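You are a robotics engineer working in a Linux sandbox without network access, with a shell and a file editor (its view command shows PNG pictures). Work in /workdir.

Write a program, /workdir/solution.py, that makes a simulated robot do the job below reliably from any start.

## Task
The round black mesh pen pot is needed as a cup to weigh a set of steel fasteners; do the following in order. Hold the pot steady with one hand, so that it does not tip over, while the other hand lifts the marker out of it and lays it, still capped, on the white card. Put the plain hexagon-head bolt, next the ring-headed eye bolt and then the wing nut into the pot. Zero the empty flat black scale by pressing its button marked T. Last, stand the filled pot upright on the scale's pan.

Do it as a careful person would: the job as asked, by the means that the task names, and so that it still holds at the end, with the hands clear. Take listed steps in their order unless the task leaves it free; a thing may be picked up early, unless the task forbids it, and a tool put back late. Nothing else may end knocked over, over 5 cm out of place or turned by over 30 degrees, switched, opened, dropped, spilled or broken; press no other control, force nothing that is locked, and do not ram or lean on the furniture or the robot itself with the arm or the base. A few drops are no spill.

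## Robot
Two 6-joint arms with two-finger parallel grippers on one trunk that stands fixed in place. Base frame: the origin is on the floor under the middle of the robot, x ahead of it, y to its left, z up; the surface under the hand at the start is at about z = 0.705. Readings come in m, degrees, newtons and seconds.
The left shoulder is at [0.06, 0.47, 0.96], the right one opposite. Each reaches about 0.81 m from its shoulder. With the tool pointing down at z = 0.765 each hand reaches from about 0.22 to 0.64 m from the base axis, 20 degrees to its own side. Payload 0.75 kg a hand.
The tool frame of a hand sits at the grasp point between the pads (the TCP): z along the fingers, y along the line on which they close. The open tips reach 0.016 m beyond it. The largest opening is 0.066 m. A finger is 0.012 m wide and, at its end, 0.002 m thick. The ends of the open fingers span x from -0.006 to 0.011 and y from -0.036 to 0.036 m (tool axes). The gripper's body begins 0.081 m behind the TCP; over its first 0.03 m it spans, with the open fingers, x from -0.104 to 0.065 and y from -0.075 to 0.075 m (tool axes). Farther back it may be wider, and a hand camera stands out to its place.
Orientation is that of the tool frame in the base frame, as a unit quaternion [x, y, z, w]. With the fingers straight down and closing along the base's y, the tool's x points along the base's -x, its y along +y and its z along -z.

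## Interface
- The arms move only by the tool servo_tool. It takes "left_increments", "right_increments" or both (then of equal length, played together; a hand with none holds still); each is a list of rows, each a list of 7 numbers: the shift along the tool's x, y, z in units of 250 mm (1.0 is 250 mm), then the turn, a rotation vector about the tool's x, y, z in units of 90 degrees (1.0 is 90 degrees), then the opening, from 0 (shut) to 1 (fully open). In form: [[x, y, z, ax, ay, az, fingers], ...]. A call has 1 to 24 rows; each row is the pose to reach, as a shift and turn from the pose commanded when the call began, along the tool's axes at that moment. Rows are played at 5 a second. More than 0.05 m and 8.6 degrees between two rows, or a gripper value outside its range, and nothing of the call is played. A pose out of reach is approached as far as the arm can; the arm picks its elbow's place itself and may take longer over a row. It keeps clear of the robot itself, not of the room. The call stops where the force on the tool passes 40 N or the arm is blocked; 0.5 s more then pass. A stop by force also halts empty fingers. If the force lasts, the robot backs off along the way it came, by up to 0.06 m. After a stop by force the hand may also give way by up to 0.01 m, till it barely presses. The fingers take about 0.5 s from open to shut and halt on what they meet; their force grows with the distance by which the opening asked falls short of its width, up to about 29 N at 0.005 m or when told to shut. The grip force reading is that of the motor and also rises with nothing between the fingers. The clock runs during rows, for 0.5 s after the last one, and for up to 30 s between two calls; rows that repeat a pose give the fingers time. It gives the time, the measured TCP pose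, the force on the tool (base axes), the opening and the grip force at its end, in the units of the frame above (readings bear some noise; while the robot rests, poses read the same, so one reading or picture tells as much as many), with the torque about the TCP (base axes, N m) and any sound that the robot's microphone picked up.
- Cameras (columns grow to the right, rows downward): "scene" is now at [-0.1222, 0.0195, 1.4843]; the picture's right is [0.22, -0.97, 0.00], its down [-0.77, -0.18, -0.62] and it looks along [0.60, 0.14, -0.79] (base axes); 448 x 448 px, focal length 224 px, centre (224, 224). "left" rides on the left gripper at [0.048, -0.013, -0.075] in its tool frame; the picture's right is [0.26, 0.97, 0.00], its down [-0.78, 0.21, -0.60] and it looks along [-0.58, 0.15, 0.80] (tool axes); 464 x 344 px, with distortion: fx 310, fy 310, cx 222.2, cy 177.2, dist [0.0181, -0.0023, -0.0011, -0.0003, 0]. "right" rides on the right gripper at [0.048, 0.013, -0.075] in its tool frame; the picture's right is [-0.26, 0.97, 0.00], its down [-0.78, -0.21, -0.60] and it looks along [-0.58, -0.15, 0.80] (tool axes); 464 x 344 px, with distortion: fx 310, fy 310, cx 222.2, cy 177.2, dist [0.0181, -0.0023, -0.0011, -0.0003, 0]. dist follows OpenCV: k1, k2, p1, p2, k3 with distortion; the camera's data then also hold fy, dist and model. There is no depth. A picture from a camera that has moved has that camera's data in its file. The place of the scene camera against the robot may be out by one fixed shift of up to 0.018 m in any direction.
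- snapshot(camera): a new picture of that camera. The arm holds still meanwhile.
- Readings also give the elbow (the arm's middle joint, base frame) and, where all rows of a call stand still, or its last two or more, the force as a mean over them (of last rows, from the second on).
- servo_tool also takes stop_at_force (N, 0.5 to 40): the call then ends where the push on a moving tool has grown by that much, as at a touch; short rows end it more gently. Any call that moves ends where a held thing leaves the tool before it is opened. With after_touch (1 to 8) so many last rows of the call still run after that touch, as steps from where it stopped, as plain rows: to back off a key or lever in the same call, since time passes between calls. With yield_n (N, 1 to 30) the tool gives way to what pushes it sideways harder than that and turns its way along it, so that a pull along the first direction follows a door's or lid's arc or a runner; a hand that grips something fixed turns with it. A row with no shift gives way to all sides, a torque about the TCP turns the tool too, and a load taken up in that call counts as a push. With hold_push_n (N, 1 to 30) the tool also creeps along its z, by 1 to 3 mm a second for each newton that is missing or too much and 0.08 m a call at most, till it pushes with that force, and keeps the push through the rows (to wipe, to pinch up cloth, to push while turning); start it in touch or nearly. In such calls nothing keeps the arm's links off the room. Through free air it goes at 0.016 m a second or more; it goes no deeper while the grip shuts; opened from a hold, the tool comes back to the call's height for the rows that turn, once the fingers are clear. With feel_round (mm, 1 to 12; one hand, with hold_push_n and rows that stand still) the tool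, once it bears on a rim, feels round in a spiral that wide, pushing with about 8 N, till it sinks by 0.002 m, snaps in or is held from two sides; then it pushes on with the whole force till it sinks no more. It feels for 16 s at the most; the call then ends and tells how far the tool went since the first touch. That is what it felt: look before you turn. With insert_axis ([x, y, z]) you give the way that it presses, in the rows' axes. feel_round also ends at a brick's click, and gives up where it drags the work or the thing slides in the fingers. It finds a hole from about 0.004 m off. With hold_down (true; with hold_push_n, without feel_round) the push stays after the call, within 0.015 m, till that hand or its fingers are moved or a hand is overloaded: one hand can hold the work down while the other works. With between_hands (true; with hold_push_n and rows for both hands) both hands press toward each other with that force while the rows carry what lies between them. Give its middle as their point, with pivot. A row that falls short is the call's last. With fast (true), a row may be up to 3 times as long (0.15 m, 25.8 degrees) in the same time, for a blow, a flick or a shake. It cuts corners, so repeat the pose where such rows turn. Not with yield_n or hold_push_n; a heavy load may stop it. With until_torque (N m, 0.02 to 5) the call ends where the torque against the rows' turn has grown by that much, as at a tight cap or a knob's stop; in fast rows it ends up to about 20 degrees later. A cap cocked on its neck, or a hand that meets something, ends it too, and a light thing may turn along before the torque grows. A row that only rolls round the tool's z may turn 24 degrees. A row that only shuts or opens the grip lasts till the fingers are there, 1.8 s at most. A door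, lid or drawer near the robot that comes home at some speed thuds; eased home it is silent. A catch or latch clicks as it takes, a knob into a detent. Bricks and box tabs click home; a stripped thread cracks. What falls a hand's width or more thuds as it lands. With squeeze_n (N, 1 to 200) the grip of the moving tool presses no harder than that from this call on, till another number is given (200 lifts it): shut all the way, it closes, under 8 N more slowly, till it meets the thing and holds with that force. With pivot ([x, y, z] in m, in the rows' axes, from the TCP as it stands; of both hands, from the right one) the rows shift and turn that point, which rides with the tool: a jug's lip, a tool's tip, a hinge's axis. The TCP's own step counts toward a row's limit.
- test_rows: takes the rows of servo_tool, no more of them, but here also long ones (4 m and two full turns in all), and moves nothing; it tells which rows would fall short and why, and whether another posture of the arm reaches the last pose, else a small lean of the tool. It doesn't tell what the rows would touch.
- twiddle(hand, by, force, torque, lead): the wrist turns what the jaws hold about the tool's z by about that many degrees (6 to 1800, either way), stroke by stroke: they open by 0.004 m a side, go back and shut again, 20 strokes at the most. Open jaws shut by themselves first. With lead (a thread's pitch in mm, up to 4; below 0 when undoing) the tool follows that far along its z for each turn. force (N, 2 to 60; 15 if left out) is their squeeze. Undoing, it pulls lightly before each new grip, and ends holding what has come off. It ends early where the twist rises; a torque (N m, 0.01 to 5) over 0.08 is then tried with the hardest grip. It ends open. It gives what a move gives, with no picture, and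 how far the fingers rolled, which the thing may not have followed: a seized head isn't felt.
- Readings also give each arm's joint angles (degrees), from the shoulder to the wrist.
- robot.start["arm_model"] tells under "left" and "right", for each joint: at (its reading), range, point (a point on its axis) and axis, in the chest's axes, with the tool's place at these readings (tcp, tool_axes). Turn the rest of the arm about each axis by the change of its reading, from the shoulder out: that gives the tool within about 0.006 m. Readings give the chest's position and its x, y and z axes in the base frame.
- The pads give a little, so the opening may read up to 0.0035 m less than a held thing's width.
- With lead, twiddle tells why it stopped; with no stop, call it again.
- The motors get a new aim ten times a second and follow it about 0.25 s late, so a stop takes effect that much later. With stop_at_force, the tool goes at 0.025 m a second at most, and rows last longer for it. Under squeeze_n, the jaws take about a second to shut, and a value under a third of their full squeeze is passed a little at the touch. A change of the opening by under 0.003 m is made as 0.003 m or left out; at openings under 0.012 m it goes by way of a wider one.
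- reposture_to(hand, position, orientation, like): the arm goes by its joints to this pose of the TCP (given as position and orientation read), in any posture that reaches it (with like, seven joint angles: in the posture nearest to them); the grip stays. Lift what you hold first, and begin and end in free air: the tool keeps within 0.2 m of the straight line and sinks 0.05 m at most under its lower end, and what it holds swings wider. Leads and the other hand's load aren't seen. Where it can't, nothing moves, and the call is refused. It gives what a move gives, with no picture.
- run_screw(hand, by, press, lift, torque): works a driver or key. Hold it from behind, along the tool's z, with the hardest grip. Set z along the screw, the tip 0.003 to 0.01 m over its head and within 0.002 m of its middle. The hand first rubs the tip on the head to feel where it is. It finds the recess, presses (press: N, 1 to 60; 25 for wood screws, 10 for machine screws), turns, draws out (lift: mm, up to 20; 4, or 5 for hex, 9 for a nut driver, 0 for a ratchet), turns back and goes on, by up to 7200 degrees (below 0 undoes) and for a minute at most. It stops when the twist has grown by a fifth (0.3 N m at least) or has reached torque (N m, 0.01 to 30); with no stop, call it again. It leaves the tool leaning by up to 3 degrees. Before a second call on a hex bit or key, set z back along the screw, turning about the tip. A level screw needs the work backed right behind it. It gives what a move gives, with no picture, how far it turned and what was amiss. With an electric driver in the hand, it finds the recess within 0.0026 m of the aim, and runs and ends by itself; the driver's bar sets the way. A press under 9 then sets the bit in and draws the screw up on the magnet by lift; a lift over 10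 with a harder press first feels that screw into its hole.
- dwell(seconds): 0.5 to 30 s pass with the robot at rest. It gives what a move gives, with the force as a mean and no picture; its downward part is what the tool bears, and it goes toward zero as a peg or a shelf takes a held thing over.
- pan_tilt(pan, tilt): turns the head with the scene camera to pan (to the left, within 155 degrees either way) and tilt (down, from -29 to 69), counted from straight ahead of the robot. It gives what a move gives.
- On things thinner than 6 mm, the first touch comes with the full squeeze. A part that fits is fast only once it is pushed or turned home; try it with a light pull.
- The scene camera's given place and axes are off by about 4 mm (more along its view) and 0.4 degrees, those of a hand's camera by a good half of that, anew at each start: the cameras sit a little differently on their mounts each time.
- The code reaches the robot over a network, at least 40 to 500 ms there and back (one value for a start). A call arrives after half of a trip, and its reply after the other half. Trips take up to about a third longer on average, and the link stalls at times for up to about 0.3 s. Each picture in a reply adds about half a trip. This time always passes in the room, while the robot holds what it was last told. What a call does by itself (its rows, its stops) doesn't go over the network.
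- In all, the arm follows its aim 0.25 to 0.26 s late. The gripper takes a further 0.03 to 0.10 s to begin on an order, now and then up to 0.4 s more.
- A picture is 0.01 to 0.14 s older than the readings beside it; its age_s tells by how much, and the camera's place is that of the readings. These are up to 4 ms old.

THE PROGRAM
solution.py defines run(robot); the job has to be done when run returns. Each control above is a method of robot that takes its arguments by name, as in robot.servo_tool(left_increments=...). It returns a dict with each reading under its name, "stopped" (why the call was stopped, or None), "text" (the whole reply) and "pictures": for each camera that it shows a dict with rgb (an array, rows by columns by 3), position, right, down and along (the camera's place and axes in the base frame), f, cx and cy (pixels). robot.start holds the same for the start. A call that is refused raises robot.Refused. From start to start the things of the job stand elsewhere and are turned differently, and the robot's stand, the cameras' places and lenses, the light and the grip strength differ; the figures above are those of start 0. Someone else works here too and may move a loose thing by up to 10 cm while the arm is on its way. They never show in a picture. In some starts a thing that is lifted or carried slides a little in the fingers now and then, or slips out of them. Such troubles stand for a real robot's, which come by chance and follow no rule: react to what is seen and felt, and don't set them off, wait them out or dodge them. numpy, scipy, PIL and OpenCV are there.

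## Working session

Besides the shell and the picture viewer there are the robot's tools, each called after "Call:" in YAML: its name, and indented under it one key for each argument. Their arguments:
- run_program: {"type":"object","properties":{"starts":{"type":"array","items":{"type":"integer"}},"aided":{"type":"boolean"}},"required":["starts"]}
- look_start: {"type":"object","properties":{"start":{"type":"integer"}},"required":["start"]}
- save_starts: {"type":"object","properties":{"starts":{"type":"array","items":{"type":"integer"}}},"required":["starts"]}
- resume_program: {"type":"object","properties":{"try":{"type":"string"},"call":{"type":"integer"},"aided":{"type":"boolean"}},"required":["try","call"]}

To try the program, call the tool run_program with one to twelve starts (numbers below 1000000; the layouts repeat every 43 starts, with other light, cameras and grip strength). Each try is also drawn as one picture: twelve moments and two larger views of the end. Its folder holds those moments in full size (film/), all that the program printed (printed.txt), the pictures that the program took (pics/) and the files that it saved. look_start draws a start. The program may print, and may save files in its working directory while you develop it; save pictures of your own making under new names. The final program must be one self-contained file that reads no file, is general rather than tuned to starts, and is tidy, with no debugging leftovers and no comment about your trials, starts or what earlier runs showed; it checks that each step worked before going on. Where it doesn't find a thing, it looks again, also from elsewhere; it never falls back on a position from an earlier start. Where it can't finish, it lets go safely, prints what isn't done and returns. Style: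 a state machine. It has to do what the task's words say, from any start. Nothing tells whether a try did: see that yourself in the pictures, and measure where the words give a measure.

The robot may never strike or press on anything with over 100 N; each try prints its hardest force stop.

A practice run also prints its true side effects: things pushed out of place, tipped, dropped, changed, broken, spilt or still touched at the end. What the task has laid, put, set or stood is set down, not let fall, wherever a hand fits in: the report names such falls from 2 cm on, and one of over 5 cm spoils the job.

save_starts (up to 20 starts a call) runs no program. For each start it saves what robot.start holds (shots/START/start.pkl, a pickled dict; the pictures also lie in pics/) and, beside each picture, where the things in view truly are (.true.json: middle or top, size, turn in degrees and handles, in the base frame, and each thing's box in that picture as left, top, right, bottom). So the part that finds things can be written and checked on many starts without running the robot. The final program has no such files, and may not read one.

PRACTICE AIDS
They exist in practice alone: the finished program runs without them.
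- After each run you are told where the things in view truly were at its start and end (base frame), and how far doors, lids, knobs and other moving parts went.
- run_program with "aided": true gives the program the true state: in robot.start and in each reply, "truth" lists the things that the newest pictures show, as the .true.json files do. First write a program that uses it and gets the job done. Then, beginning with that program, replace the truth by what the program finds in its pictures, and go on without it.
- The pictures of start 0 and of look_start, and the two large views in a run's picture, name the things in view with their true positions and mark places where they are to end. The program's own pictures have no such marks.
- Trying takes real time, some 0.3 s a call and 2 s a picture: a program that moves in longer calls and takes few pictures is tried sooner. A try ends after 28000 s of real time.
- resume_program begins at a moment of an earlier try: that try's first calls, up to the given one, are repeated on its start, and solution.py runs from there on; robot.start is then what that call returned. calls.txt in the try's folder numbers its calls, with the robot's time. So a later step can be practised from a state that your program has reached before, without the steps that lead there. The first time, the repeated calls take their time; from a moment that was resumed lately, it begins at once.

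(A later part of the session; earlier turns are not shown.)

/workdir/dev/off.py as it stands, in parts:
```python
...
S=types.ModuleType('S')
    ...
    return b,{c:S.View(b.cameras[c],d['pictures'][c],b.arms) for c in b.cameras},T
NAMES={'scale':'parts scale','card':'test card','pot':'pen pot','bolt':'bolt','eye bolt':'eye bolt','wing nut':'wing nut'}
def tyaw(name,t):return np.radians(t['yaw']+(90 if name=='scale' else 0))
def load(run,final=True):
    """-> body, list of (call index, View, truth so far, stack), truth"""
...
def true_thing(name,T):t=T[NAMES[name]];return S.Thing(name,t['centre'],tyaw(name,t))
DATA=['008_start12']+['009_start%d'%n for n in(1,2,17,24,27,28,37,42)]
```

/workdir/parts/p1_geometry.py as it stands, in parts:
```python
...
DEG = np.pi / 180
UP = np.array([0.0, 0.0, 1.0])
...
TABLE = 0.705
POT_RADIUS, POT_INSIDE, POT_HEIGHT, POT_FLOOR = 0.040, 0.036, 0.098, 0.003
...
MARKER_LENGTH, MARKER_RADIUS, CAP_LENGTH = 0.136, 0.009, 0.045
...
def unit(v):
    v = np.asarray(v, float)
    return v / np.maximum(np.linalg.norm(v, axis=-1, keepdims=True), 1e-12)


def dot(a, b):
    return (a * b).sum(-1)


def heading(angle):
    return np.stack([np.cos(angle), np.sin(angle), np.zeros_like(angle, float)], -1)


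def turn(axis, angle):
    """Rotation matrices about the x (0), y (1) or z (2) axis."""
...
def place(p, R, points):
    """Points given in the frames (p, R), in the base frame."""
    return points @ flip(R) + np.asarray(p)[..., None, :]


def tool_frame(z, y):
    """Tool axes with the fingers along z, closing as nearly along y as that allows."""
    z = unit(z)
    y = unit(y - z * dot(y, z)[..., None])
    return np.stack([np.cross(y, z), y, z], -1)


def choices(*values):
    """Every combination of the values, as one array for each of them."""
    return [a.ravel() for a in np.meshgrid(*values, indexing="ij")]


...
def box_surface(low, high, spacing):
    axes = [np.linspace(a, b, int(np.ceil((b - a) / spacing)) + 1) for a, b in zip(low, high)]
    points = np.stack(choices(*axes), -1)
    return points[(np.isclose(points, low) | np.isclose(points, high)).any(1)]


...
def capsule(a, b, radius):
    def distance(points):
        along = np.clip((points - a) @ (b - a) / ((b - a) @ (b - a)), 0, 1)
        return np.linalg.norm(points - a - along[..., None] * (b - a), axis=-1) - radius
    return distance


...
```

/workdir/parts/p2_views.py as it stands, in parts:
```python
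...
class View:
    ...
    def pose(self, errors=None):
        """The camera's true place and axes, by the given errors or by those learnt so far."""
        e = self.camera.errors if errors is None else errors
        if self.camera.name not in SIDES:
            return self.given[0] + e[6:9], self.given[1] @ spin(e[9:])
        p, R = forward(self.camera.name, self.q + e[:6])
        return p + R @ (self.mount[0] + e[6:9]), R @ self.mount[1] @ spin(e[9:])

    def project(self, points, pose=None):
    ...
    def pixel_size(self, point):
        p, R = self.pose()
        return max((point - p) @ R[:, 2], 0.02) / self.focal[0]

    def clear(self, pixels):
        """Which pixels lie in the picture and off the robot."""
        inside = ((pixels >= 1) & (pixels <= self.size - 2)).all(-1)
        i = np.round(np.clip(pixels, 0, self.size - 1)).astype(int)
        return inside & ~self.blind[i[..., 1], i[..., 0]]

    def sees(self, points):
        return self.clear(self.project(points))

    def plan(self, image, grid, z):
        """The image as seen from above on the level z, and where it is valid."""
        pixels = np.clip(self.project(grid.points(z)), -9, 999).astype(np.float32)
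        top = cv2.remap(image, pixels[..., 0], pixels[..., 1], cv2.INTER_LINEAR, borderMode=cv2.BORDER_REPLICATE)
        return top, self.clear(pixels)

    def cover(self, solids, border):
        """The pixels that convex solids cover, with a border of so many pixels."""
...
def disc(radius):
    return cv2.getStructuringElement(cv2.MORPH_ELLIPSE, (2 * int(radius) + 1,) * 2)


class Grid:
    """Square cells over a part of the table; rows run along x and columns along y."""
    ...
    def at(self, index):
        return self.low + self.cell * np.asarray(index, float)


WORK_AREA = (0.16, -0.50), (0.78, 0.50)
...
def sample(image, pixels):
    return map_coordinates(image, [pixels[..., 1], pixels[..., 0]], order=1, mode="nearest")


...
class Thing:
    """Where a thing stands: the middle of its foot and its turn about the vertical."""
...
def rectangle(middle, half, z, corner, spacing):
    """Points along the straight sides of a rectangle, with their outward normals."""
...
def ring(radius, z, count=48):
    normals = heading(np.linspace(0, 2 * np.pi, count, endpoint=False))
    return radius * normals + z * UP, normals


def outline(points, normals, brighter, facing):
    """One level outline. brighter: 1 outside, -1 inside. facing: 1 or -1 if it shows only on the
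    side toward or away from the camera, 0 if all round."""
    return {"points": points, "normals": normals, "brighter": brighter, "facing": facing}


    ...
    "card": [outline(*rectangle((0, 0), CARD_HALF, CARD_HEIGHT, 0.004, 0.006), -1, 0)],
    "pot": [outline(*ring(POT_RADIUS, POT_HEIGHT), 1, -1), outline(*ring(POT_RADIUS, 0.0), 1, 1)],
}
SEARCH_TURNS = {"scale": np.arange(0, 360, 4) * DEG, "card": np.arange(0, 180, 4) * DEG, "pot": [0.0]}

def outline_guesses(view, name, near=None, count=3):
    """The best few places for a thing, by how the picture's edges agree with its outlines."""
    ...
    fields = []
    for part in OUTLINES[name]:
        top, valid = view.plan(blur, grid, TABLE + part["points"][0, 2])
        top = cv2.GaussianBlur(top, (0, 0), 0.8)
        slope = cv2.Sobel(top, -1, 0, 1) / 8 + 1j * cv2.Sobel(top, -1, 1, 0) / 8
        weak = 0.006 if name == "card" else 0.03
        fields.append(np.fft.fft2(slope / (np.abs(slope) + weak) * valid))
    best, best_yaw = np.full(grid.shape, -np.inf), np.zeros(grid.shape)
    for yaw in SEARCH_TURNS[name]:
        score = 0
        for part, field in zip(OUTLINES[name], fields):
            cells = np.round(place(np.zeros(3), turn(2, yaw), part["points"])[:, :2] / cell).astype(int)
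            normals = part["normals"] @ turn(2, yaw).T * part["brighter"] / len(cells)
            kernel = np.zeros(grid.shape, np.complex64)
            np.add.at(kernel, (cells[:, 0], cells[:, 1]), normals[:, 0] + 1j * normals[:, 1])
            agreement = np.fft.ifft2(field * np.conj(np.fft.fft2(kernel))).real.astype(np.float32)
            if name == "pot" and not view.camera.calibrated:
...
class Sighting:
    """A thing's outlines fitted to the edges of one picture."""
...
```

View /workdir/dev/s.png

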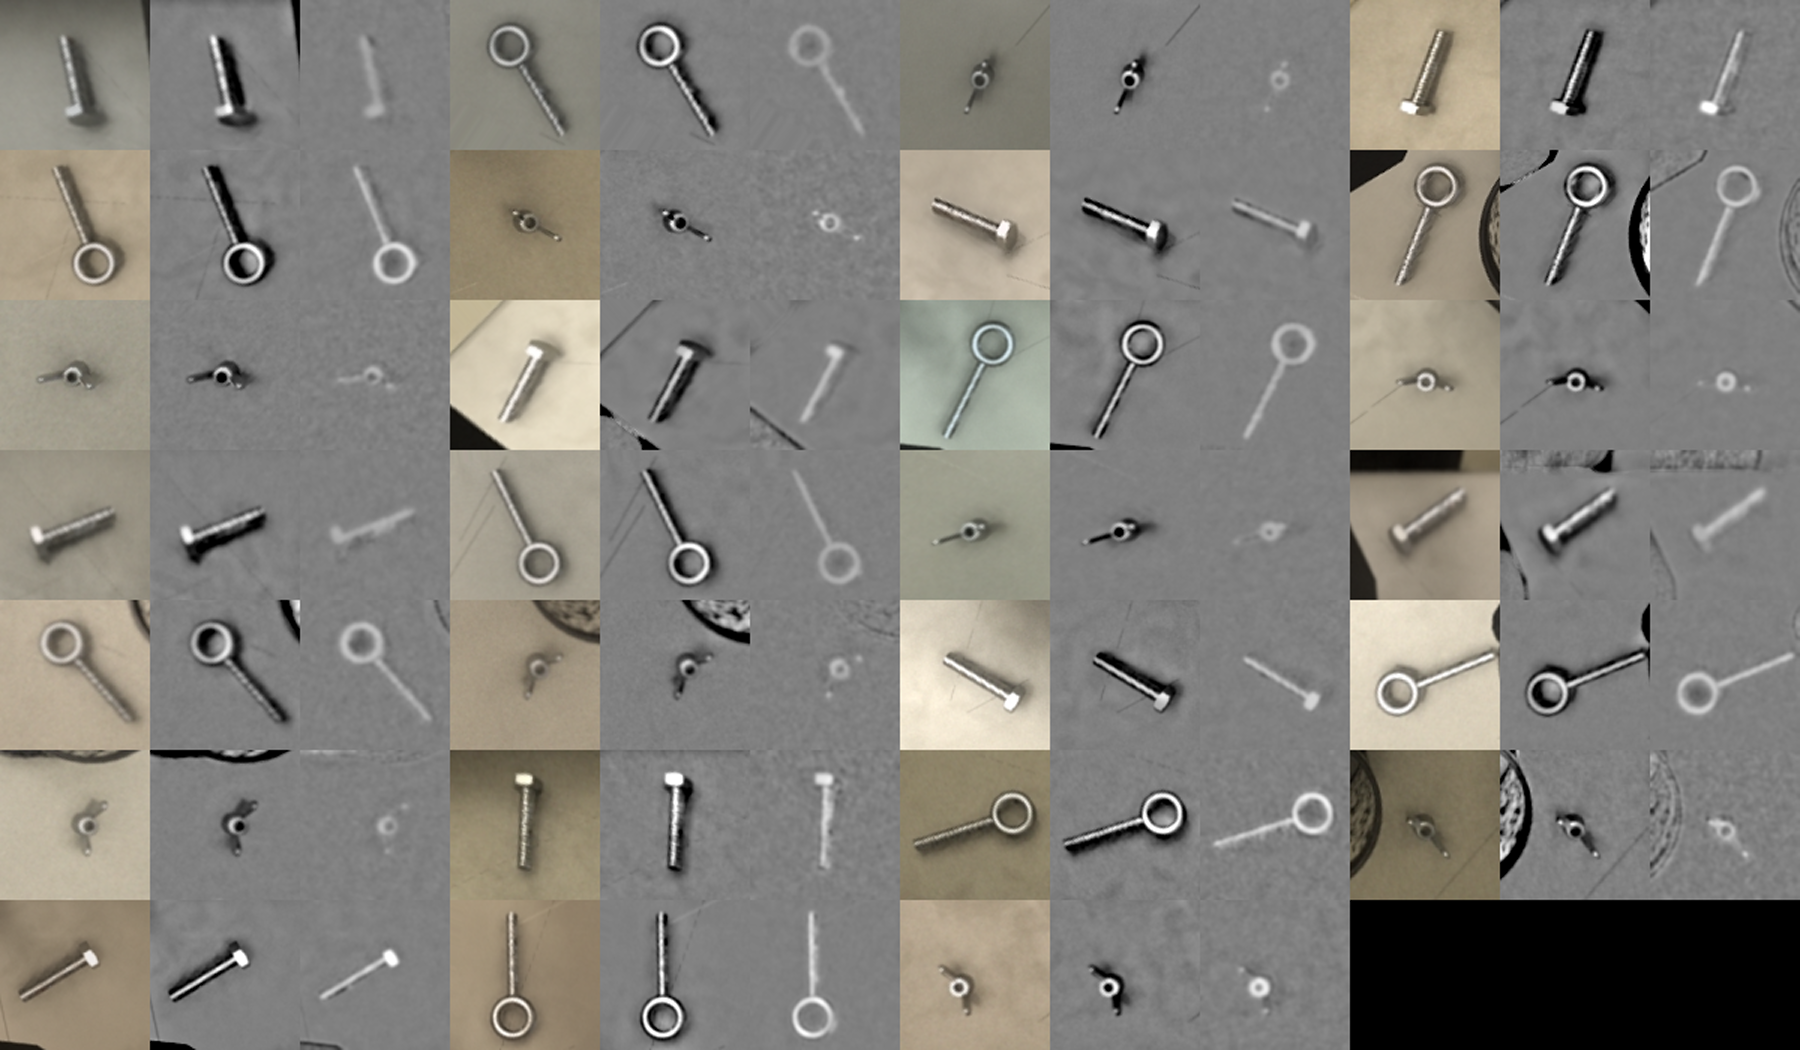

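```bash
cd /workdir; cat > parts/p4a_fasteners.py <<'E'

# ---------------------------------------------------------------------------------------------
# Small things that lie on the table, found by their silhouettes
# ---------------------------------------------------------------------------------------------

def rod(a, b, radius, sides=8):
    """Corners of a round bar from a to b."""
    frame = tool_frame(np.subtract(b, a), np.array([0.0, 0.6, 0.8]))
    circle = ring(radius, 0.0, sides)[0] @ frame.T
    return np.vstack([circle + a, circle + b])


def wing(sign):
    edge = np.array([(0.005, 0.002), (0.012, 0.006), (0.019, 0.013), (0.018, 0.018), (0.014, 0.019), (0.005, 0.009)])
    return np.array([(sign * x, y, z) for x, z in edge for y in (-0.0015, 0.0015)])


EYE = ring(0.012, 0.004, 10)[0] + (-0.0265, 0, 0)
# Each shape is a list of convex solids; x runs from a bolt's head to its tip.
SHAPES = {
    "bolt": [rod((-0.029, 0, 0.0085), (-0.022, 0, 0.0085), 0.009), rod((-0.022, 0, 0.008), (0.029, 0, 0.005), 0.005)],
    "eye bolt": [rod(a, b, 0.004, 6) for a, b in zip(EYE, np.roll(EYE, 1, 0))]
                + [rod((-0.013, 0, 0.004), (0.0425, 0, 0.004), 0.004)],
    "wing nut": [rod((0, 0, 0), (0, 0, 0.009), 0.0065), wing(-1), wing(1)],
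}
FASTENERS = ("bolt", "eye bolt", "wing nut")
SHAPE_LEVEL = 0.006


def silhouette(name, yaw, slant, cell, half):
    """A shape as seen along a slanting ray, on the level SHAPE_LEVEL, in cells around its middle."""
    image = np.zeros((4 * half + 2,) * 2, np.uint8)
    for solid in SHAPES[name]:
        points = solid @ turn(2, yaw).T
        cells = (points[:, :2] + (points[:, 2:] - SHAPE_LEVEL) * slant) / cell + half
        cv2.fillConvexPoly(image, cv2.convexHull(np.round(16 * cells[:, ::-1] + 4).astype(np.int32)), 255, shift=3)
    return cv2.resize(image, None, fx=0.5, fy=0.5, interpolation=cv2.INTER_AREA).astype(np.float32) / 255


def oddness(view, grid, hidden):
    """How far each cell differs from the bare table round it, from 0 to 1; and where that can be told."""
    logs = np.log(cv2.GaussianBlur(view.rgb.astype(np.float32), (0, 0), 0.5) + 8)
    layers = np.dstack([45 * logs.mean(2), 200 * (logs[..., 2] - logs[..., 0]) + 128, 200 * view.shade, 255 * hidden])
    top, valid = view.plan(layers.astype(np.float32), grid, TABLE + SHAPE_LEVEL)
    usual = cv2.medianBlur(np.clip(top[..., :3] + 0.5, 0, 255).astype(np.uint8), 31)
    light = (top[..., 0] - usual[..., 0]) / 45
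    blue = (cv2.GaussianBlur(top[..., 1], (0, 0), 0.8) - usual[..., 1]) / 200
    odd = np.clip(np.hypot(light / 0.2, np.maximum(blue, 0) / 0.06) - 0.4, 0, 1)
    dark = cv2.morphologyEx((top[..., 2] < 120).astype(np.uint8), cv2.MORPH_OPEN, disc(7))
    valid &= (cv2.dilate(dark, disc(5)) == 0) & (top[..., 3] < 1) & (usual[..., 2] > 130)
    return (odd * valid).astype(np.float32), valid


def match_shape(name, odd, valid, slant, grid):
    """The place and turn in which a shape's silhouette best covers the odd cells, with that overlap."""
    half = int(max(np.abs(solid).max() for solid in SHAPES[name]) / grid.cell + 0.014 * np.linalg.norm(slant) / grid.cell) + 2

    def fit(yaw):
        shape = silhouette(name, yaw, slant, grid.cell, half)
        common, shown = (cv2.filter2D(image, -1, shape, borderType=cv2.BORDER_CONSTANT) for image in (odd, valid))
        overlap = 2 * common / (odd.sum() + np.maximum(shown, 0.8 * shape.sum()))
        i = np.unravel_index(overlap.argmax(), overlap.shape)
        return Thing(name, grid.at(i), yaw, overlap[i])

    turns = np.arange(0, 180 if name == "wing nut" else 360, 12) * DEG
    rough = max(map(fit, turns), key=lambda thing: thing.score)
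    return max(map(fit, rough.yaw + np.arange(-8, 9, 2) * DEG), key=lambda thing: thing.score)


def find_fasteners(view, hidden, grid=None):
    """The fasteners in a picture. Pixels marked hidden show other known things."""
    grid = grid or Grid(*WORK_AREA, 0.001)
    odd, valid = oddness(view, grid, hidden)
    blobs = cv2.dilate((cv2.GaussianBlur(odd, (0, 0), 1.2) > 0.6).astype(np.uint8), disc(3))
    count, labels, stats, middles = cv2.connectedComponentsWithStats(blobs)
    eye, found = view.pose()[0], []
    for label in range(1, count):
        column, row, width, height, area = stats[label]
        slant = (grid.at(middles[label][::-1]) - eye[:2]) / (eye[2] - TABLE)
        if not (200 < area < 2600 and max(width, height) < 115 and np.linalg.norm(slant) < 1.2):
            continue
        low = np.maximum((row - 20, column - 20), 0)
        part = np.s_[low[0]:row + height + 20, low[1]:column + width + 20]
        own = labels[part] == label
        around = (cv2.dilate(own.astype(np.uint8), disc(8)) > 0) & ~own
        if (valid[part] & (odd[part] < 0.3))[around].mean() < 0.6:
            continue
        window = Grid(grid.at(low), grid.at(low + 1), grid.cell)
        best = max((match_shape(name, odd[part] * own, valid[part].astype(np.float32), slant, window)
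                    for name in FASTENERS), key=lambda thing: thing.score)
        found.append(best)
    return found
E
cat > dev/t5.py <<'E'
from off import *
import time
def hidden(v,T):
    pot=true_thing('pot',T);sc=true_thing('scale',T);cd=true_thing('card',T)
    return v.cover([S.rod(pot.p,pot.p+[0,0,.098],.044,16),S.rod(pot.p,pot.p+[-.03,-.01,.14],.03,8),S.place(sc.p,sc.axes,S.box_surface((-.115,-.09,0),(.115,.09,.02),1)),S.place(cd.p,cd.axes,S.box_surface((-.07,-.045,0),(.07,.045,.002),1))],4)
R={n:[] for n in S.FASTENERS};F=[];tiles=[]
def tile(v,c,txt,f=None):
    g=S.Grid.around(c,0.05,0.001);top=v.plan(v.rgb[:,:,::-1].copy(),g,0.711)[0][:100,:100].copy();cv2.putText(top,txt,(1,10),0,.3,(0,0,255));tiles.append(top)
for run in sys.argv[1:] or DATA:
    b,V,T=load(run)
    off=np.median([s.thing.p-true_thing('pot',T).p for v in V for s in [S.Sighting(v,true_thing('pot',T))] if s.convincing],0)
    t0=time.time()
    for v in V[1:]:
        H=hidden(v,T);found=S.find_fasteners(v,H);got=set()
        for f in found:
            t=T.get(f.name);e=f.p-t['centre']-off if t else np.ones(3)
            if np.linalg.norm(e[:2])<.015:
                m=180 if f.name=='wing nut' else 360;dy=(np.degrees(f.yaw)-t['yaw']+m/2)%m-m/2
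                eye=v.pose()[0]-f.p;u=S.heading(f.yaw);R[f.name].append((f.score,e@u*1e3,np.cross(u,e)[2]*1e3,dy,np.degrees(np.arccos(S.unit(eye)[2]))));got.add(f.name)
                if abs(dy)>15:tile(v,f.p,'yaw %d %.2f'%(dy,f.score))
            else:F.append((round(float(f.score),2),f.name,run,v.i));f.score>.55 and tile(v,f.p,'F %s %.2f'%(f.name[:4],f.score))
        for n in S.FASTENERS:
            if n in T and n not in got:
                c=np.array(T[n]['centre'])+off;P=c+np.array([[.03,0,0],[-.03,0,0],[0,.03,0],[0,-.03,0]]);px=v.project(P)
                if v.sees(P).all() and not S.sample(H*1.,px).any() and S.unit(v.pose()[0]-c)[2]>.68:tile(v,c,'miss '+n[:4])
    print(run,round((time.time()-t0)/len(V),2),end=' ')
print()
for n,r in R.items():
    r=np.array(r);print(n,len(r),'score pct',np.percentile(r[:,0],[0,5,25,50]).round(2),'med',np.median(r[:,1:4],0).round(1),'p90',np.percentile(abs(r[:,1:4]),90,axis=0).round(1),'max',abs(r[:,1:4]).max(0).round(1))
print(len(F),sorted(F)[::-1][:12])
if tiles:
    tiles=tiles[:60];tiles+=[tiles[0]*0]*(-len(tiles)%12);cv2.imwrite('s.png',cv2.resize(np.vstack([np.hstack(tiles[i:i+12]) for i in range(0,len(tiles),12)]),None,fx=1.5,fy=1.5))
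E
cd dev; python3 t5.py
```

```text
008_start12 0.33 009_start1 0.33 009_start2 0.31 009_start17 0.28 009_start24 0.24 009_start27 0.32 009_start28 0.28 009_start37 0.33 009_start42 0.29 
bolt 54 score pct [0.72 0.77 0.81 0.83] med [-0.9 -0.1  1.5] p90 [4.2 4.3 4.7] max [ 10.5   7.2 171. ]
eye bolt 62 score pct [0.67 0.79 0.84 0.86] med [-0.1 -0.7  0. ] p90 [3.6 3.  2. ] max [6. 5. 7.]
wing nut 81 score pct [0.67 0.73 0.79 0.81] med [0.8 0.  0. ] p90 [4.  4.1 7. ] max [ 7.   7.4 54. ]
71 [(0.89, 'bolt', '009_start37', 9), (0.88, 'bolt', '009_start1', 20), (0.83, 'bolt', '009_start28', 8), (0.83, 'bolt', '009_start27', 34), (0.82, 'bolt', '009_start42', 11), (0.82, 'bolt', '009_start2', 43), (0.81, 'wing nut', '009_start37', 60), (0.81, 'wing nut', '009_start1', 17), (0.8, 'wing nut', '009_start2', 60), (0.79, 'wing nut', '009_start1', 62), (0.79, 'bolt', '009_start2', 29), (0.79, 'bolt', '009_start17', 37)]
```

View /workdir/dev/s.png

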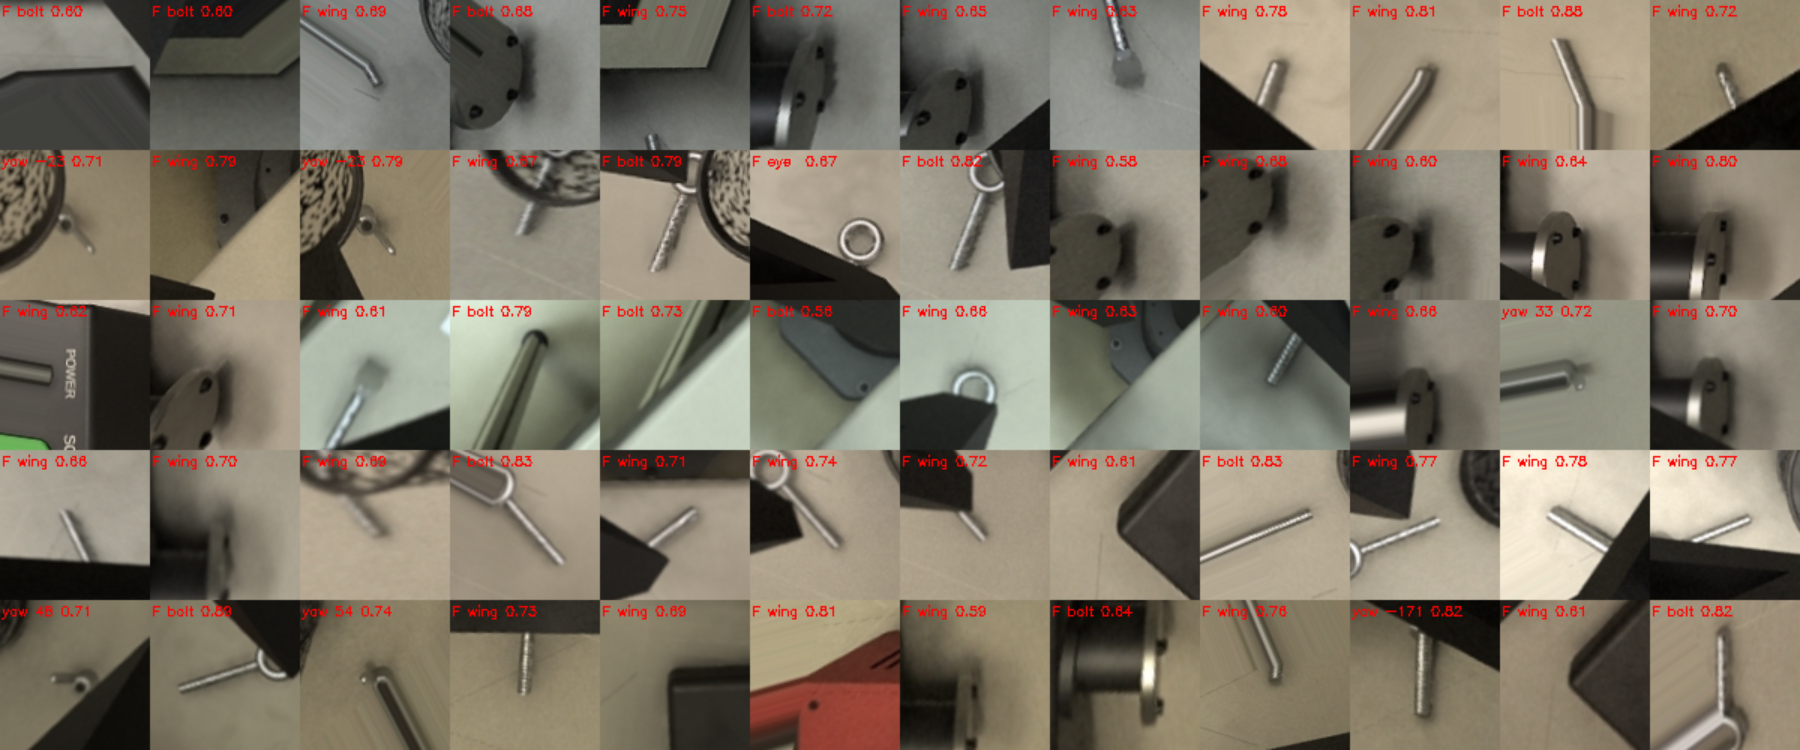

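```bash
cd /workdir; python3 - <<'E'
p='parts/p4a_fasteners.py';s=open(p).read()
s=s.replace('''        found.append(best)
''','''        best.score *= 1.0 if valid[part][own].all() and bare > 0.7 else 0.6
        found.append(best)
''')
s=s.replace('''        if (valid[part] & (odd[part] < 0.3))[around].mean() < 0.6:
''','''        bare = (valid[part] & (odd[part] < 0.3))[around].mean()
        if bare < 0.5:
''')
open(p,'w').write(s)
E
cd dev; sed -i 's/if abs(dy)>15:/if abs(dy)>15 and f.score>.6 or f.score<.6:/' t5.py; python3 t5.py
```

```text
008_start12 0.37 009_start1 0.37 009_start2 0.35 009_start17 0.34 009_start24 0.26 009_start27 0.33 009_start28 0.33 009_start37 0.33 009_start42 0.33 
bolt 56 score pct [0.43 0.46 0.52 0.82] med [-1.1 -0.1  1.5] p90 [4.3 4.5 5. ] max [ 10.5   7.2 171. ]
eye bolt 65 score pct [0.4  0.45 0.52 0.83] med [-0.1 -0.7  0. ] p90 [4.3 3.  2. ] max [6. 5. 7.]
wing nut 85 score pct [0.42 0.44 0.49 0.79] med [0.7 0.2 0. ] p90 [4.1 4.1 8.2] max [ 8.5  7.4 54. ]
104 [(0.79, 'wing nut', '009_start1', 62), (0.68, 'bolt', '008_start12', 53), (0.63, 'wing nut', '009_start17', 57), (0.63, 'wing nut', '008_start12', 67), (0.61, 'wing nut', '009_start17', 30), (0.59, 'wing nut', '009_start37', 60), (0.54, 'bolt', '009_start28', 29), (0.53, 'wing nut', '009_start1', 60), (0.53, 'bolt', '009_start37', 9), (0.53, 'bolt', '009_start1', 20), (0.51, 'bolt', '009_start28', 16), (0.5, 'wing nut', '009_start28', 59)]
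```

View /workdir/dev/s.png

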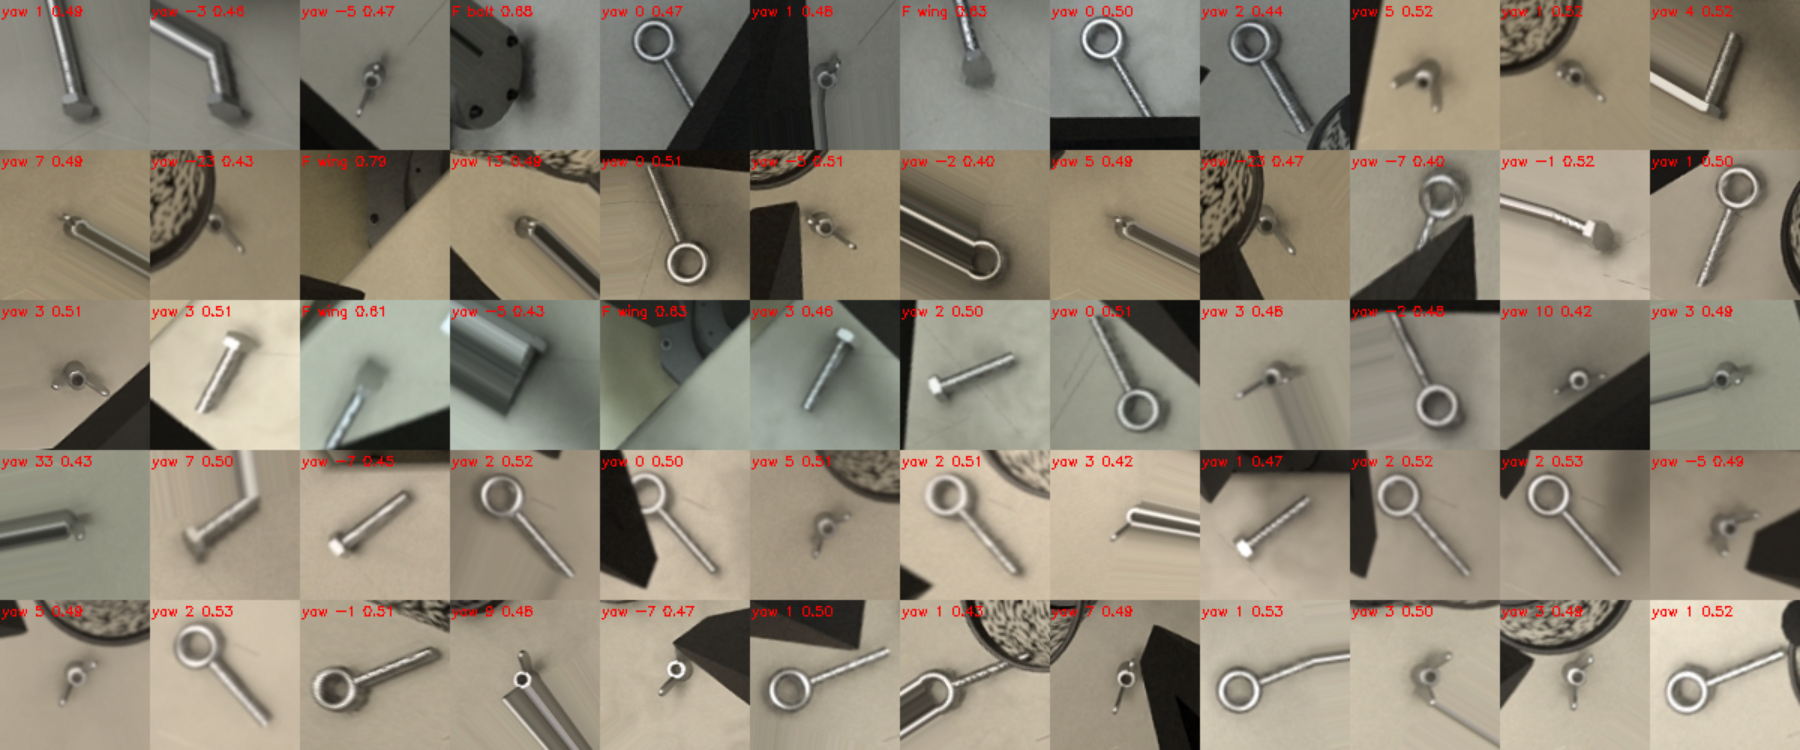

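```bash
cd /workdir; cat > parts/p4b_marker.py <<'E'

# ---------------------------------------------------------------------------------------------
# The marker, found by its dark silhouette
# ---------------------------------------------------------------------------------------------

class Marker:
    """The marker's upper (or any) end, and the direction from its other end toward that one."""

    def __init__(self, top, axis, score):
        self.top, self.axis, self.score = top, axis, score

    def point(self, depth):
        return self.top - np.multiply.outer(depth, self.axis)

    @property
    def middle(self):
        return self.point(MARKER_LENGTH / 2)

    def obstacle(self):
        return capsule(self.point(0.004), self.point(MARKER_LENGTH - 0.004), MARKER_RADIUS + 0.001)


def marker_contrast(views, tops, axes, step):
    """For each supposed marker, how much brighter it is just outside its silhouette than inside."""
    total, count = 0, 0
    for view in views:
        pose = view.pose()
        side = unit(np.cross(axes, tops - pose[0]))[:, None]
        onward = np.cross(axes[:, None], side)
        onward = onward * -np.sign(dot(axes, tops - pose[0]))[:, None, None]
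        depths = np.repeat(np.linspace(0.003, 0.11, 12), 2)[:, None]
        angles = np.linspace(-60, 60, 7)[:, None] * DEG
        flank, end = np.resize([1, -1], (24, 1)) * side, np.cos(angles) * onward + np.sin(angles) * side
        points = tops[:, None] + np.hstack([MARKER_RADIUS * flank - depths * axes[:, None], MARKER_RADIUS * end])
        ray = unit(points - pose[0])
        outward = np.hstack([flank, end + axes[:, None]])
        outward = unit(outward - ray * dot(outward, ray)[..., None])
        outside, inside = (view.project(points + sign * step * outward, pose) for sign in (1, -1))
        shade = cv2.GaussianBlur(view.shade, (0, 0), 0.4 * step / view.pixel_size(tops[0]))
        light, dark = sample(shade, outside), sample(shade, inside)
        shown = view.clear(outside) & view.clear(inside)
        total = total + (np.clip((light - dark) / (dark + 0.1), -0.15, 0.6) * shown).sum(1)
        count = count + shown.sum(1)
    return total / np.maximum(count, 20 * len(views))


def best_marker(views, poses, trials, spread):
    """The best of the trial values for poses(), improved by a search that narrows step by step."""
    random = np.random.default_rng(0)
    best = trials[marker_contrast(views, *poses(trials), 0.004).argmax()]
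    for share, step in ((1.0, 0.003), (0.6, 0.002), (0.4, 0.002), (0.2, 0.002)):
        trials = best + share * np.multiply(spread, random.normal(size=(300, len(spread))))
        scores = marker_contrast(views, *poses(trials), step)
        best = trials[np.argsort(scores)[-5:]].mean(0)
    tops, axes = poses(best[None])
    return Marker(tops[0], axes[0], marker_contrast(views, tops, axes, 0.003)[0])


def marker_in_pot(views, pot):
    """The marker as it stands on the pot's floor and leans on its rim."""
    def poses(x):
        foot = np.c_[x[:, :2], np.full(len(x), POT_FLOOR + 0.004)]
        foot[:, :2] *= np.minimum(1, 0.029 / np.maximum(np.linalg.norm(x[:, :2], axis=1), 1e-6))[:, None]
        axis = unit(np.clip(x[:, 3:], 0.022, 0.029) * heading(x[:, 2]) + POT_HEIGHT * UP - foot)
        return pot.p + foot + MARKER_LENGTH * axis, axis

    span = np.linspace(-0.024, 0.024, 7)
    trials = np.stack(choices(span, span, np.arange(0, 360, 6) * DEG, [0.025]), -1)
    return best_marker(views, poses, trials, (0.004, 0.004, 4 * DEG, 0.0015))


def marker_lying(view, near=None):
    """The marker as it lies on the table or the card."""
    def poses(x):
        axis = heading(x[:, 2])
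        return np.c_[x[:, :2], np.full(len(x), TABLE + 0.01)] + MARKER_LENGTH / 2 * axis, axis

    trials = [(*guess.p[:2], guess.yaw + half) for guess in outline_guesses(view, "marker", near, 4) for half in (0, np.pi)]
    return best_marker([view], poses, np.array(trials), (0.003, 0.003, 2 * DEG))
E
python3 - <<'E'
p='parts/p2_views.py';s=open(p).read()
s=s.replace('''outline(*ring(POT_RADIUS, 0.0), 1, 1)],
''','''outline(*ring(POT_RADIUS, 0.0), 1, 1)],
    "marker": [outline(*rectangle((0, 0), (MARKER_LENGTH / 2, MARKER_RADIUS), 0.01, 0.002, 0.005), 1, 0)],
''')
s=s.replace('''SEARCH_TURNS = {"scale": np.arange(0, 360, 4) * DEG, "card": np.arange(0, 180, 4) * DEG, "pot": [0.0]}''','''SEARCH_TURNS = {"scale": 360, "card": 180, "marker": 180, "pot": 1}''')
s=s.replace("for yaw in SEARCH_TURNS[name]:","for yaw in np.arange(0, SEARCH_TURNS[name], 4) * DEG:")
open(p,'w').write(s)
E
cat > dev/t6.py <<'E'
from off import *
import time
for run in DATA:
    b,V,T=load(run);cap=T['marker cap'];a=np.radians(cap['yaw']);u=np.r_[np.cos(a)*.407,np.sin(a)*.407,.9135];top=np.array(cap['centre'])+.0225*u;o=[];tp=true_thing('pot',T)
    for v in V[1:]:
        s=S.Sighting(v,tp)
        if not s.convincing or not v.sees(top):continue
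        m=S.marker_in_pot([v],s.thing);e=(m.top-top-(s.thing.p-tp.p))*1e3
        o.append('%d:%.2f(%.0f,%.0f,%.0f;%.0f)'%(v.i,m.score,*e,np.degrees(np.arccos(m.axis@u))))
    print(run[4:],' '.join(o))
    print('   lying false',[round(float(S.marker_lying(v).score),2) for v in V[1::2]])
E
cd dev; time python3 t6.py
```

```text
start12 9:0.21(8,-10,0;4) 16:0.46(8,12,4;22) 20:0.44(-1,-0,1;6) 33:0.41(4,-3,9;15) 48:0.19(11,-12,3;6) 61:0.48(7,-11,-1;17) 65:0.57(18,-0,11;27) 67:0.40(-3,-0,1;2) 69:0.25(3,9,2;14)
   lying false [0.48, 0.21, 0.22, 0.32, 0.3, 0.43, 0.31, 0.35, 0.23, 0.27, 0.25, 0.31, 0.36, 0.32]
start1 9:0.19(-8,13,5;11) 17:0.56(-3,13,-0;18) 29:0.55(-2,12,0;18) 36:0.44(7,-0,6;19) 51:0.18(5,-0,1;8) 56:0.49(9,-1,7;20) 66:0.37(9,2,8;14) 68:0.43(7,-1,5;19) 70:0.52(-4,9,-1;17)
   lying false [0.27, 0.35, 0.37, 0.28, 0.36, 0.51, 0.33, 0.5, 0.38, 0.28, 0.09, 0.29, 0.34, 0.3]
start2 8:0.31(11,0,11;20) 17:0.41(-1,-2,-2;5) 26:0.30(0,0,-2;7) 36:0.35(7,-3,9;14) 40:0.44(12,-25,3;10) 47:0.17(13,-16,3;4) 49:0.43(-1,-2,-1;1) 64:0.56(20,2,11;28) 66:0.22(10,-11,2;6) 68:0.33(10,-12,6;23)
   lying false [0.53, 0.27, 0.24, 0.32, 0.36, 0.27, 0.35, 0.33, 0.47, 0.42, 0.36, 0.28, 0.25, 0.26]
start17 9:0.20(-10,12,4;10) 14:0.42(-7,5,-0;10) 16:0.11(38,-9,-1;12) 28:0.53(-3,13,-1;18) 35:0.43(6,-0,6;19) 37:0.39(-0,-0,-6;5) 48:0.58(14,12,11;27) 50:0.18(-7,10,3;6) 63:0.33(7,4,7;13) 65:0.54(-2,13,5;18) 67:0.37(11,-5,-3;16)
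   lying false [0.32, 0.07, 0.37, 0.25, 0.34, 0.5, 0.29, 0.24, 0.3, 0.29, 0.32, 0.11, 0.18]
start24 9:0.17(8,-10,-0;4) 11:0.45(-2,1,-3;4) 34:0.35(1,-0,1;1) 43:0.59(13,11,9;23) 45:0.15(9,-12,1;4) 62:0.52(18,-0,11;27) 64:0.40(7,-6,8;22) 66:0.29(3,3,-5;5)
   lying false [0.55, 0.41, 0.27, 0.41, 0.31, 0.29, 0.4, 0.32, 0.38, 0.28, 0.28, 0.25, 0.29, 0.35]
start27 9:0.44(12,-14,7;25) 17:0.44(-1,-0,-0;1) 30:0.36(-0,-1,-8;7) 41:0.16(54,31,7;32) 46:0.50(20,-4,11;28) 48:0.44(11,-14,5;24) 62:0.38(6,-10,6;22) 66:0.43(9,-7,8;19) 68:0.40(6,-8,7;21) 70:0.19(6,-10,-1;3)
   lying false [0.54, 0.35, 0.3, 0.3, 0.35, 0.31, 0.4, 0.43, 0.39, 0.4, 0.26, 0.09, 0.2, 0.26]
start28 8:0.17(22,-9,-2;5) 13:0.39(0,1,-1;1) 16:0.46(4,6,10;15) 29:0.41(-8,8,-4;17) 35:0.29(10,-8,-1;10) 44:0.54(37,69,2;43) 48:0.59(14,13,11;27) 50:0.21(6,1,2;12) 55:0.45(14,-4,4;22) 61:0.35(3,-2,-1;14) 65:0.35(8,1,6;12) 67:0.51(-1,10,6;14) 69:0.42(12,-8,-2;19)
   lying false [0.32, 0.31, 0.22, 0.29, 0.47, 0.25, 0.35, 0.32, 0.28, 0.31, 0.19, 0.22, 0.34, 0.24]
start37 9:0.44(10,-15,4;24) 11:0.39(-2,-1,-8;7) 15:0.48(1,3,5;9) 18:0.44(6,9,6;18) 26:0.60(2,-0,-1;5) 29:0.45(-0,3,-5;11) 31:0.40(7,8,7;22) 38:0.44(6,-6,8;20) 47:0.60(17,13,9;27) 49:0.36(11,-12,6;24) 51:0.51(2,2,-5;6) 64:0.56(17,-2,11;27) 66:0.39(-2,1,2;3) 68:0.51(1,0,-2;2)
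   lying false [0.5, 0.36, 0.39, 0.4, 0.24, 0.31, 0.31, 0.37, 0.35, 0.32, 0.22, 0.23, 0.37, 0.29]
start42 9:0.39(-3,-1,-1;1) 16:0.12(17,-2,7;23) 19:0.48(1,-4,-4;6) 28:0.56(-2,11,3;15) 32:0.41(1,1,-6;7) 39:0.47(-0,1,-6;8) 46:0.43(1,0,4;6) 48:0.26(1,0,3;4) 61:0.42(6,5,8;12) 65:0.43(12,-5,-3;16)
   lying false [0.3, 0.27, 0.41, 0.27, 0.31, 0.36, 0.29, 0.25, 0.41, 0.28, 0.35, 0.12, 0.18]
real	0m37.796s
user	0m36.930s
sys	0m0.841s
```

```bash
cd /workdir/dev; cat > t7.py <<'E'
from off import *
tiles=[]
for run in DATA:
    b,V,T=load(run);cap=T['marker cap'];a=np.radians(cap['yaw']);u=np.r_[np.cos(a)*.407,np.sin(a)*.407,.9135];top=np.array(cap['centre'])+.0225*u;tp=true_thing('pot',T);k=0
    for v in V[-9:]:
        s=S.Sighting(v,tp);c=tp.p+[0,0,.09]
        if not s.convincing or not v.sees(top) or v.pixel_size(c)>.0008 or k>=3:continue
        k+=1;px=v.project(c).astype(int);im=np.clip((v.shade*255),0,255).astype('u1');im=cv2.cvtColor(im,cv2.COLOR_GRAY2BGR)
        im=cv2.resize(im,None,fx=1.4,fy=1.4,interpolation=cv2.INTER_CUBIC)
        for d in(0,.045,.136):cv2.circle(im,tuple((v.project(top+s.thing.p-tp.p-d*u)*1.4+.2).round().astype(int)),1,(0,0,255),-1)
        tiles.append(cv2.getRectSubPix(im,(260,260),tuple(map(float,px*1.4))))
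tiles=tiles[:28];tiles+=[tiles[0]*0]*(-len(tiles)%7);cv2.imwrite('s.png',np.vstack([np.hstack(tiles[i:i+7]) for i in range(0,len(tiles),7)]))
E
python3 t7.py
```

```text
(no output)
```

View /workdir/dev/s.png

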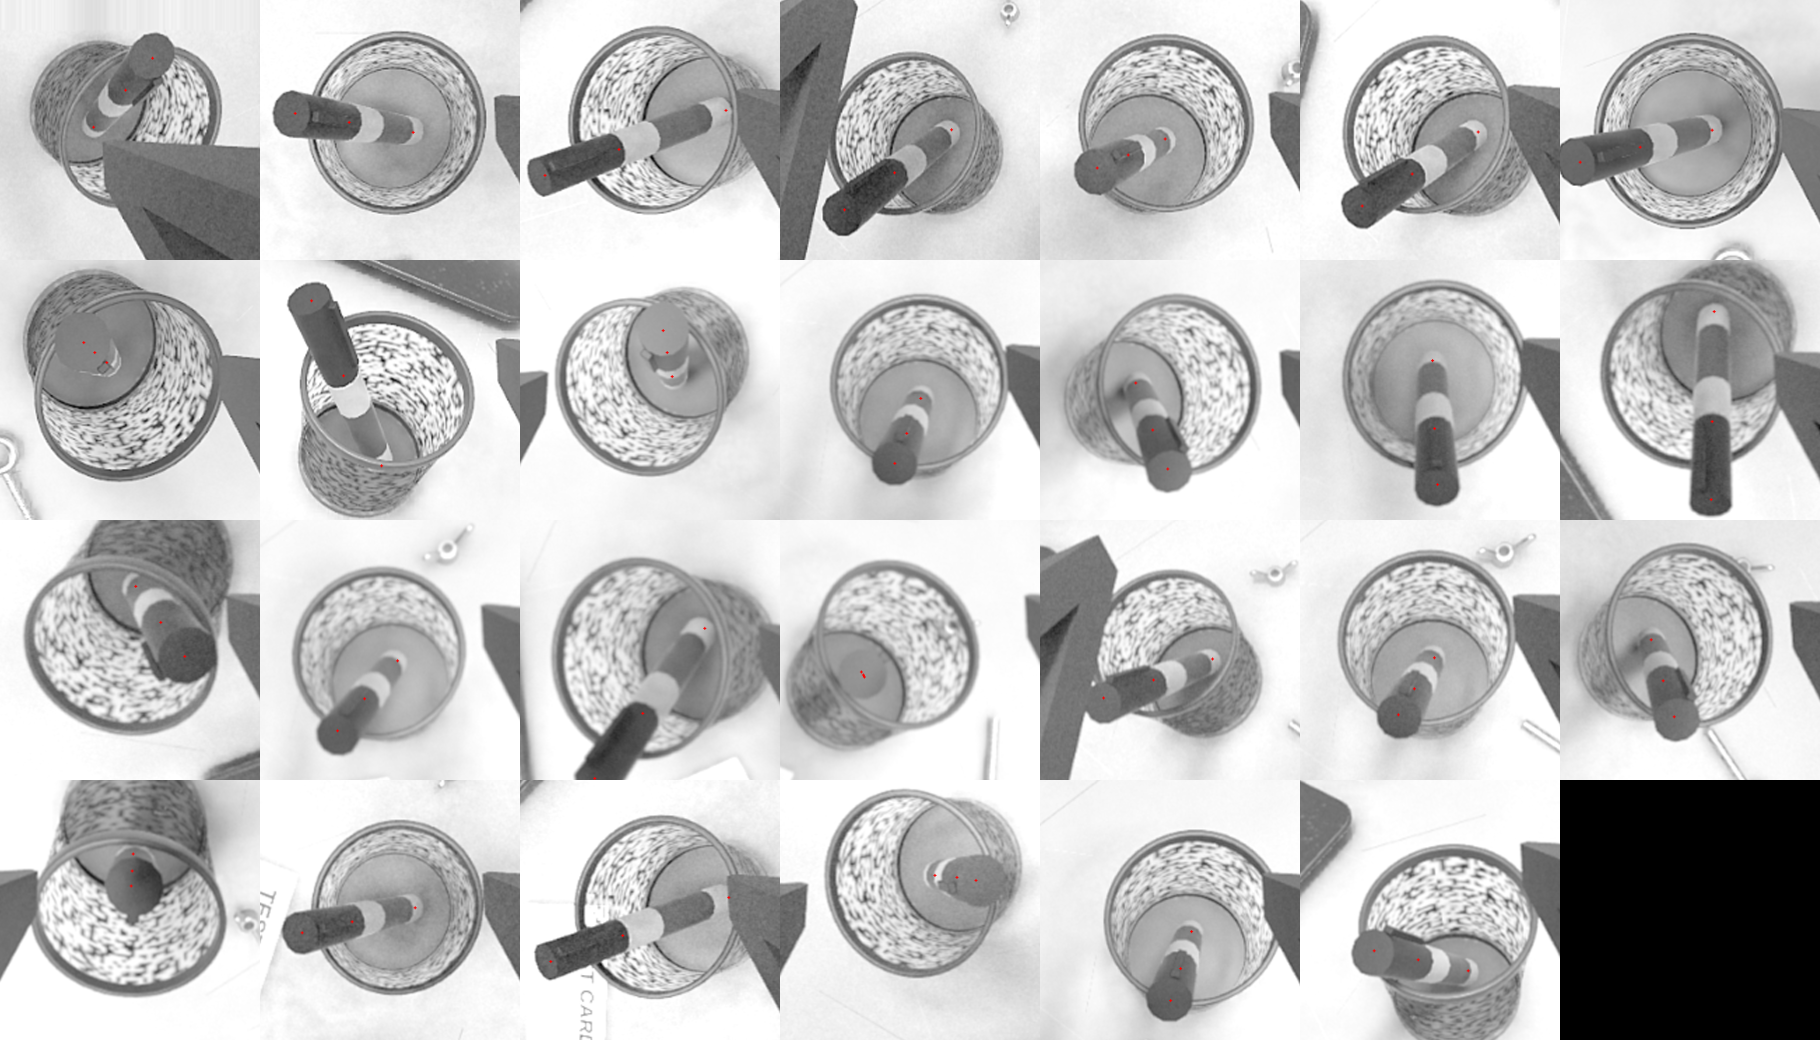

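```bash
cd /workdir/dev; cat > t8.py <<'E'
from off import *
P=[];d=np.arange(0,.14,.004)
for run in DATA:
    b,V,T=load(run);cap=T['marker cap'];a=np.radians(cap['yaw']);u=np.r_[np.cos(a)*.407,np.sin(a)*.407,.9135];top=np.array(cap['centre'])+.0225*u;tp=true_thing('pot',T);k=0
    for v in V[-9:]:
        s=S.Sighting(v,tp)
        if not s.convincing or not v.sees(top):continue
        X=top+s.thing.p-tp.p-d[:,None]*u;e=S.unit(v.pose()[0]-X)
        if e[0]@u>.85 or e[0,2]<.93:continue
        P.append(S.sample(v.shade,v.project(X+.009*S.unit(e-u*(e@u)[:,None]))))
print(len(P));print(*['%d:%.2f'%(a*1e3,b) for a,b in zip(d,np.median(P,0))])
E
python3 t8.py
```

```text
4
0:0.36 4:0.34 8:0.33 12:0.33 16:0.33 20:0.34 24:0.33 28:0.34 32:0.33 36:0.34 40:0.35 44:0.76 48:0.75 52:0.74 56:0.74 60:0.75 64:0.75 68:0.44 72:0.44 76:0.44 80:0.44 84:0.44 88:0.44 92:0.44 96:0.46 100:0.44 104:0.43 108:0.48 112:0.71 116:0.72 120:0.70 124:0.69 128:0.65 132:0.54 136:0.54
```

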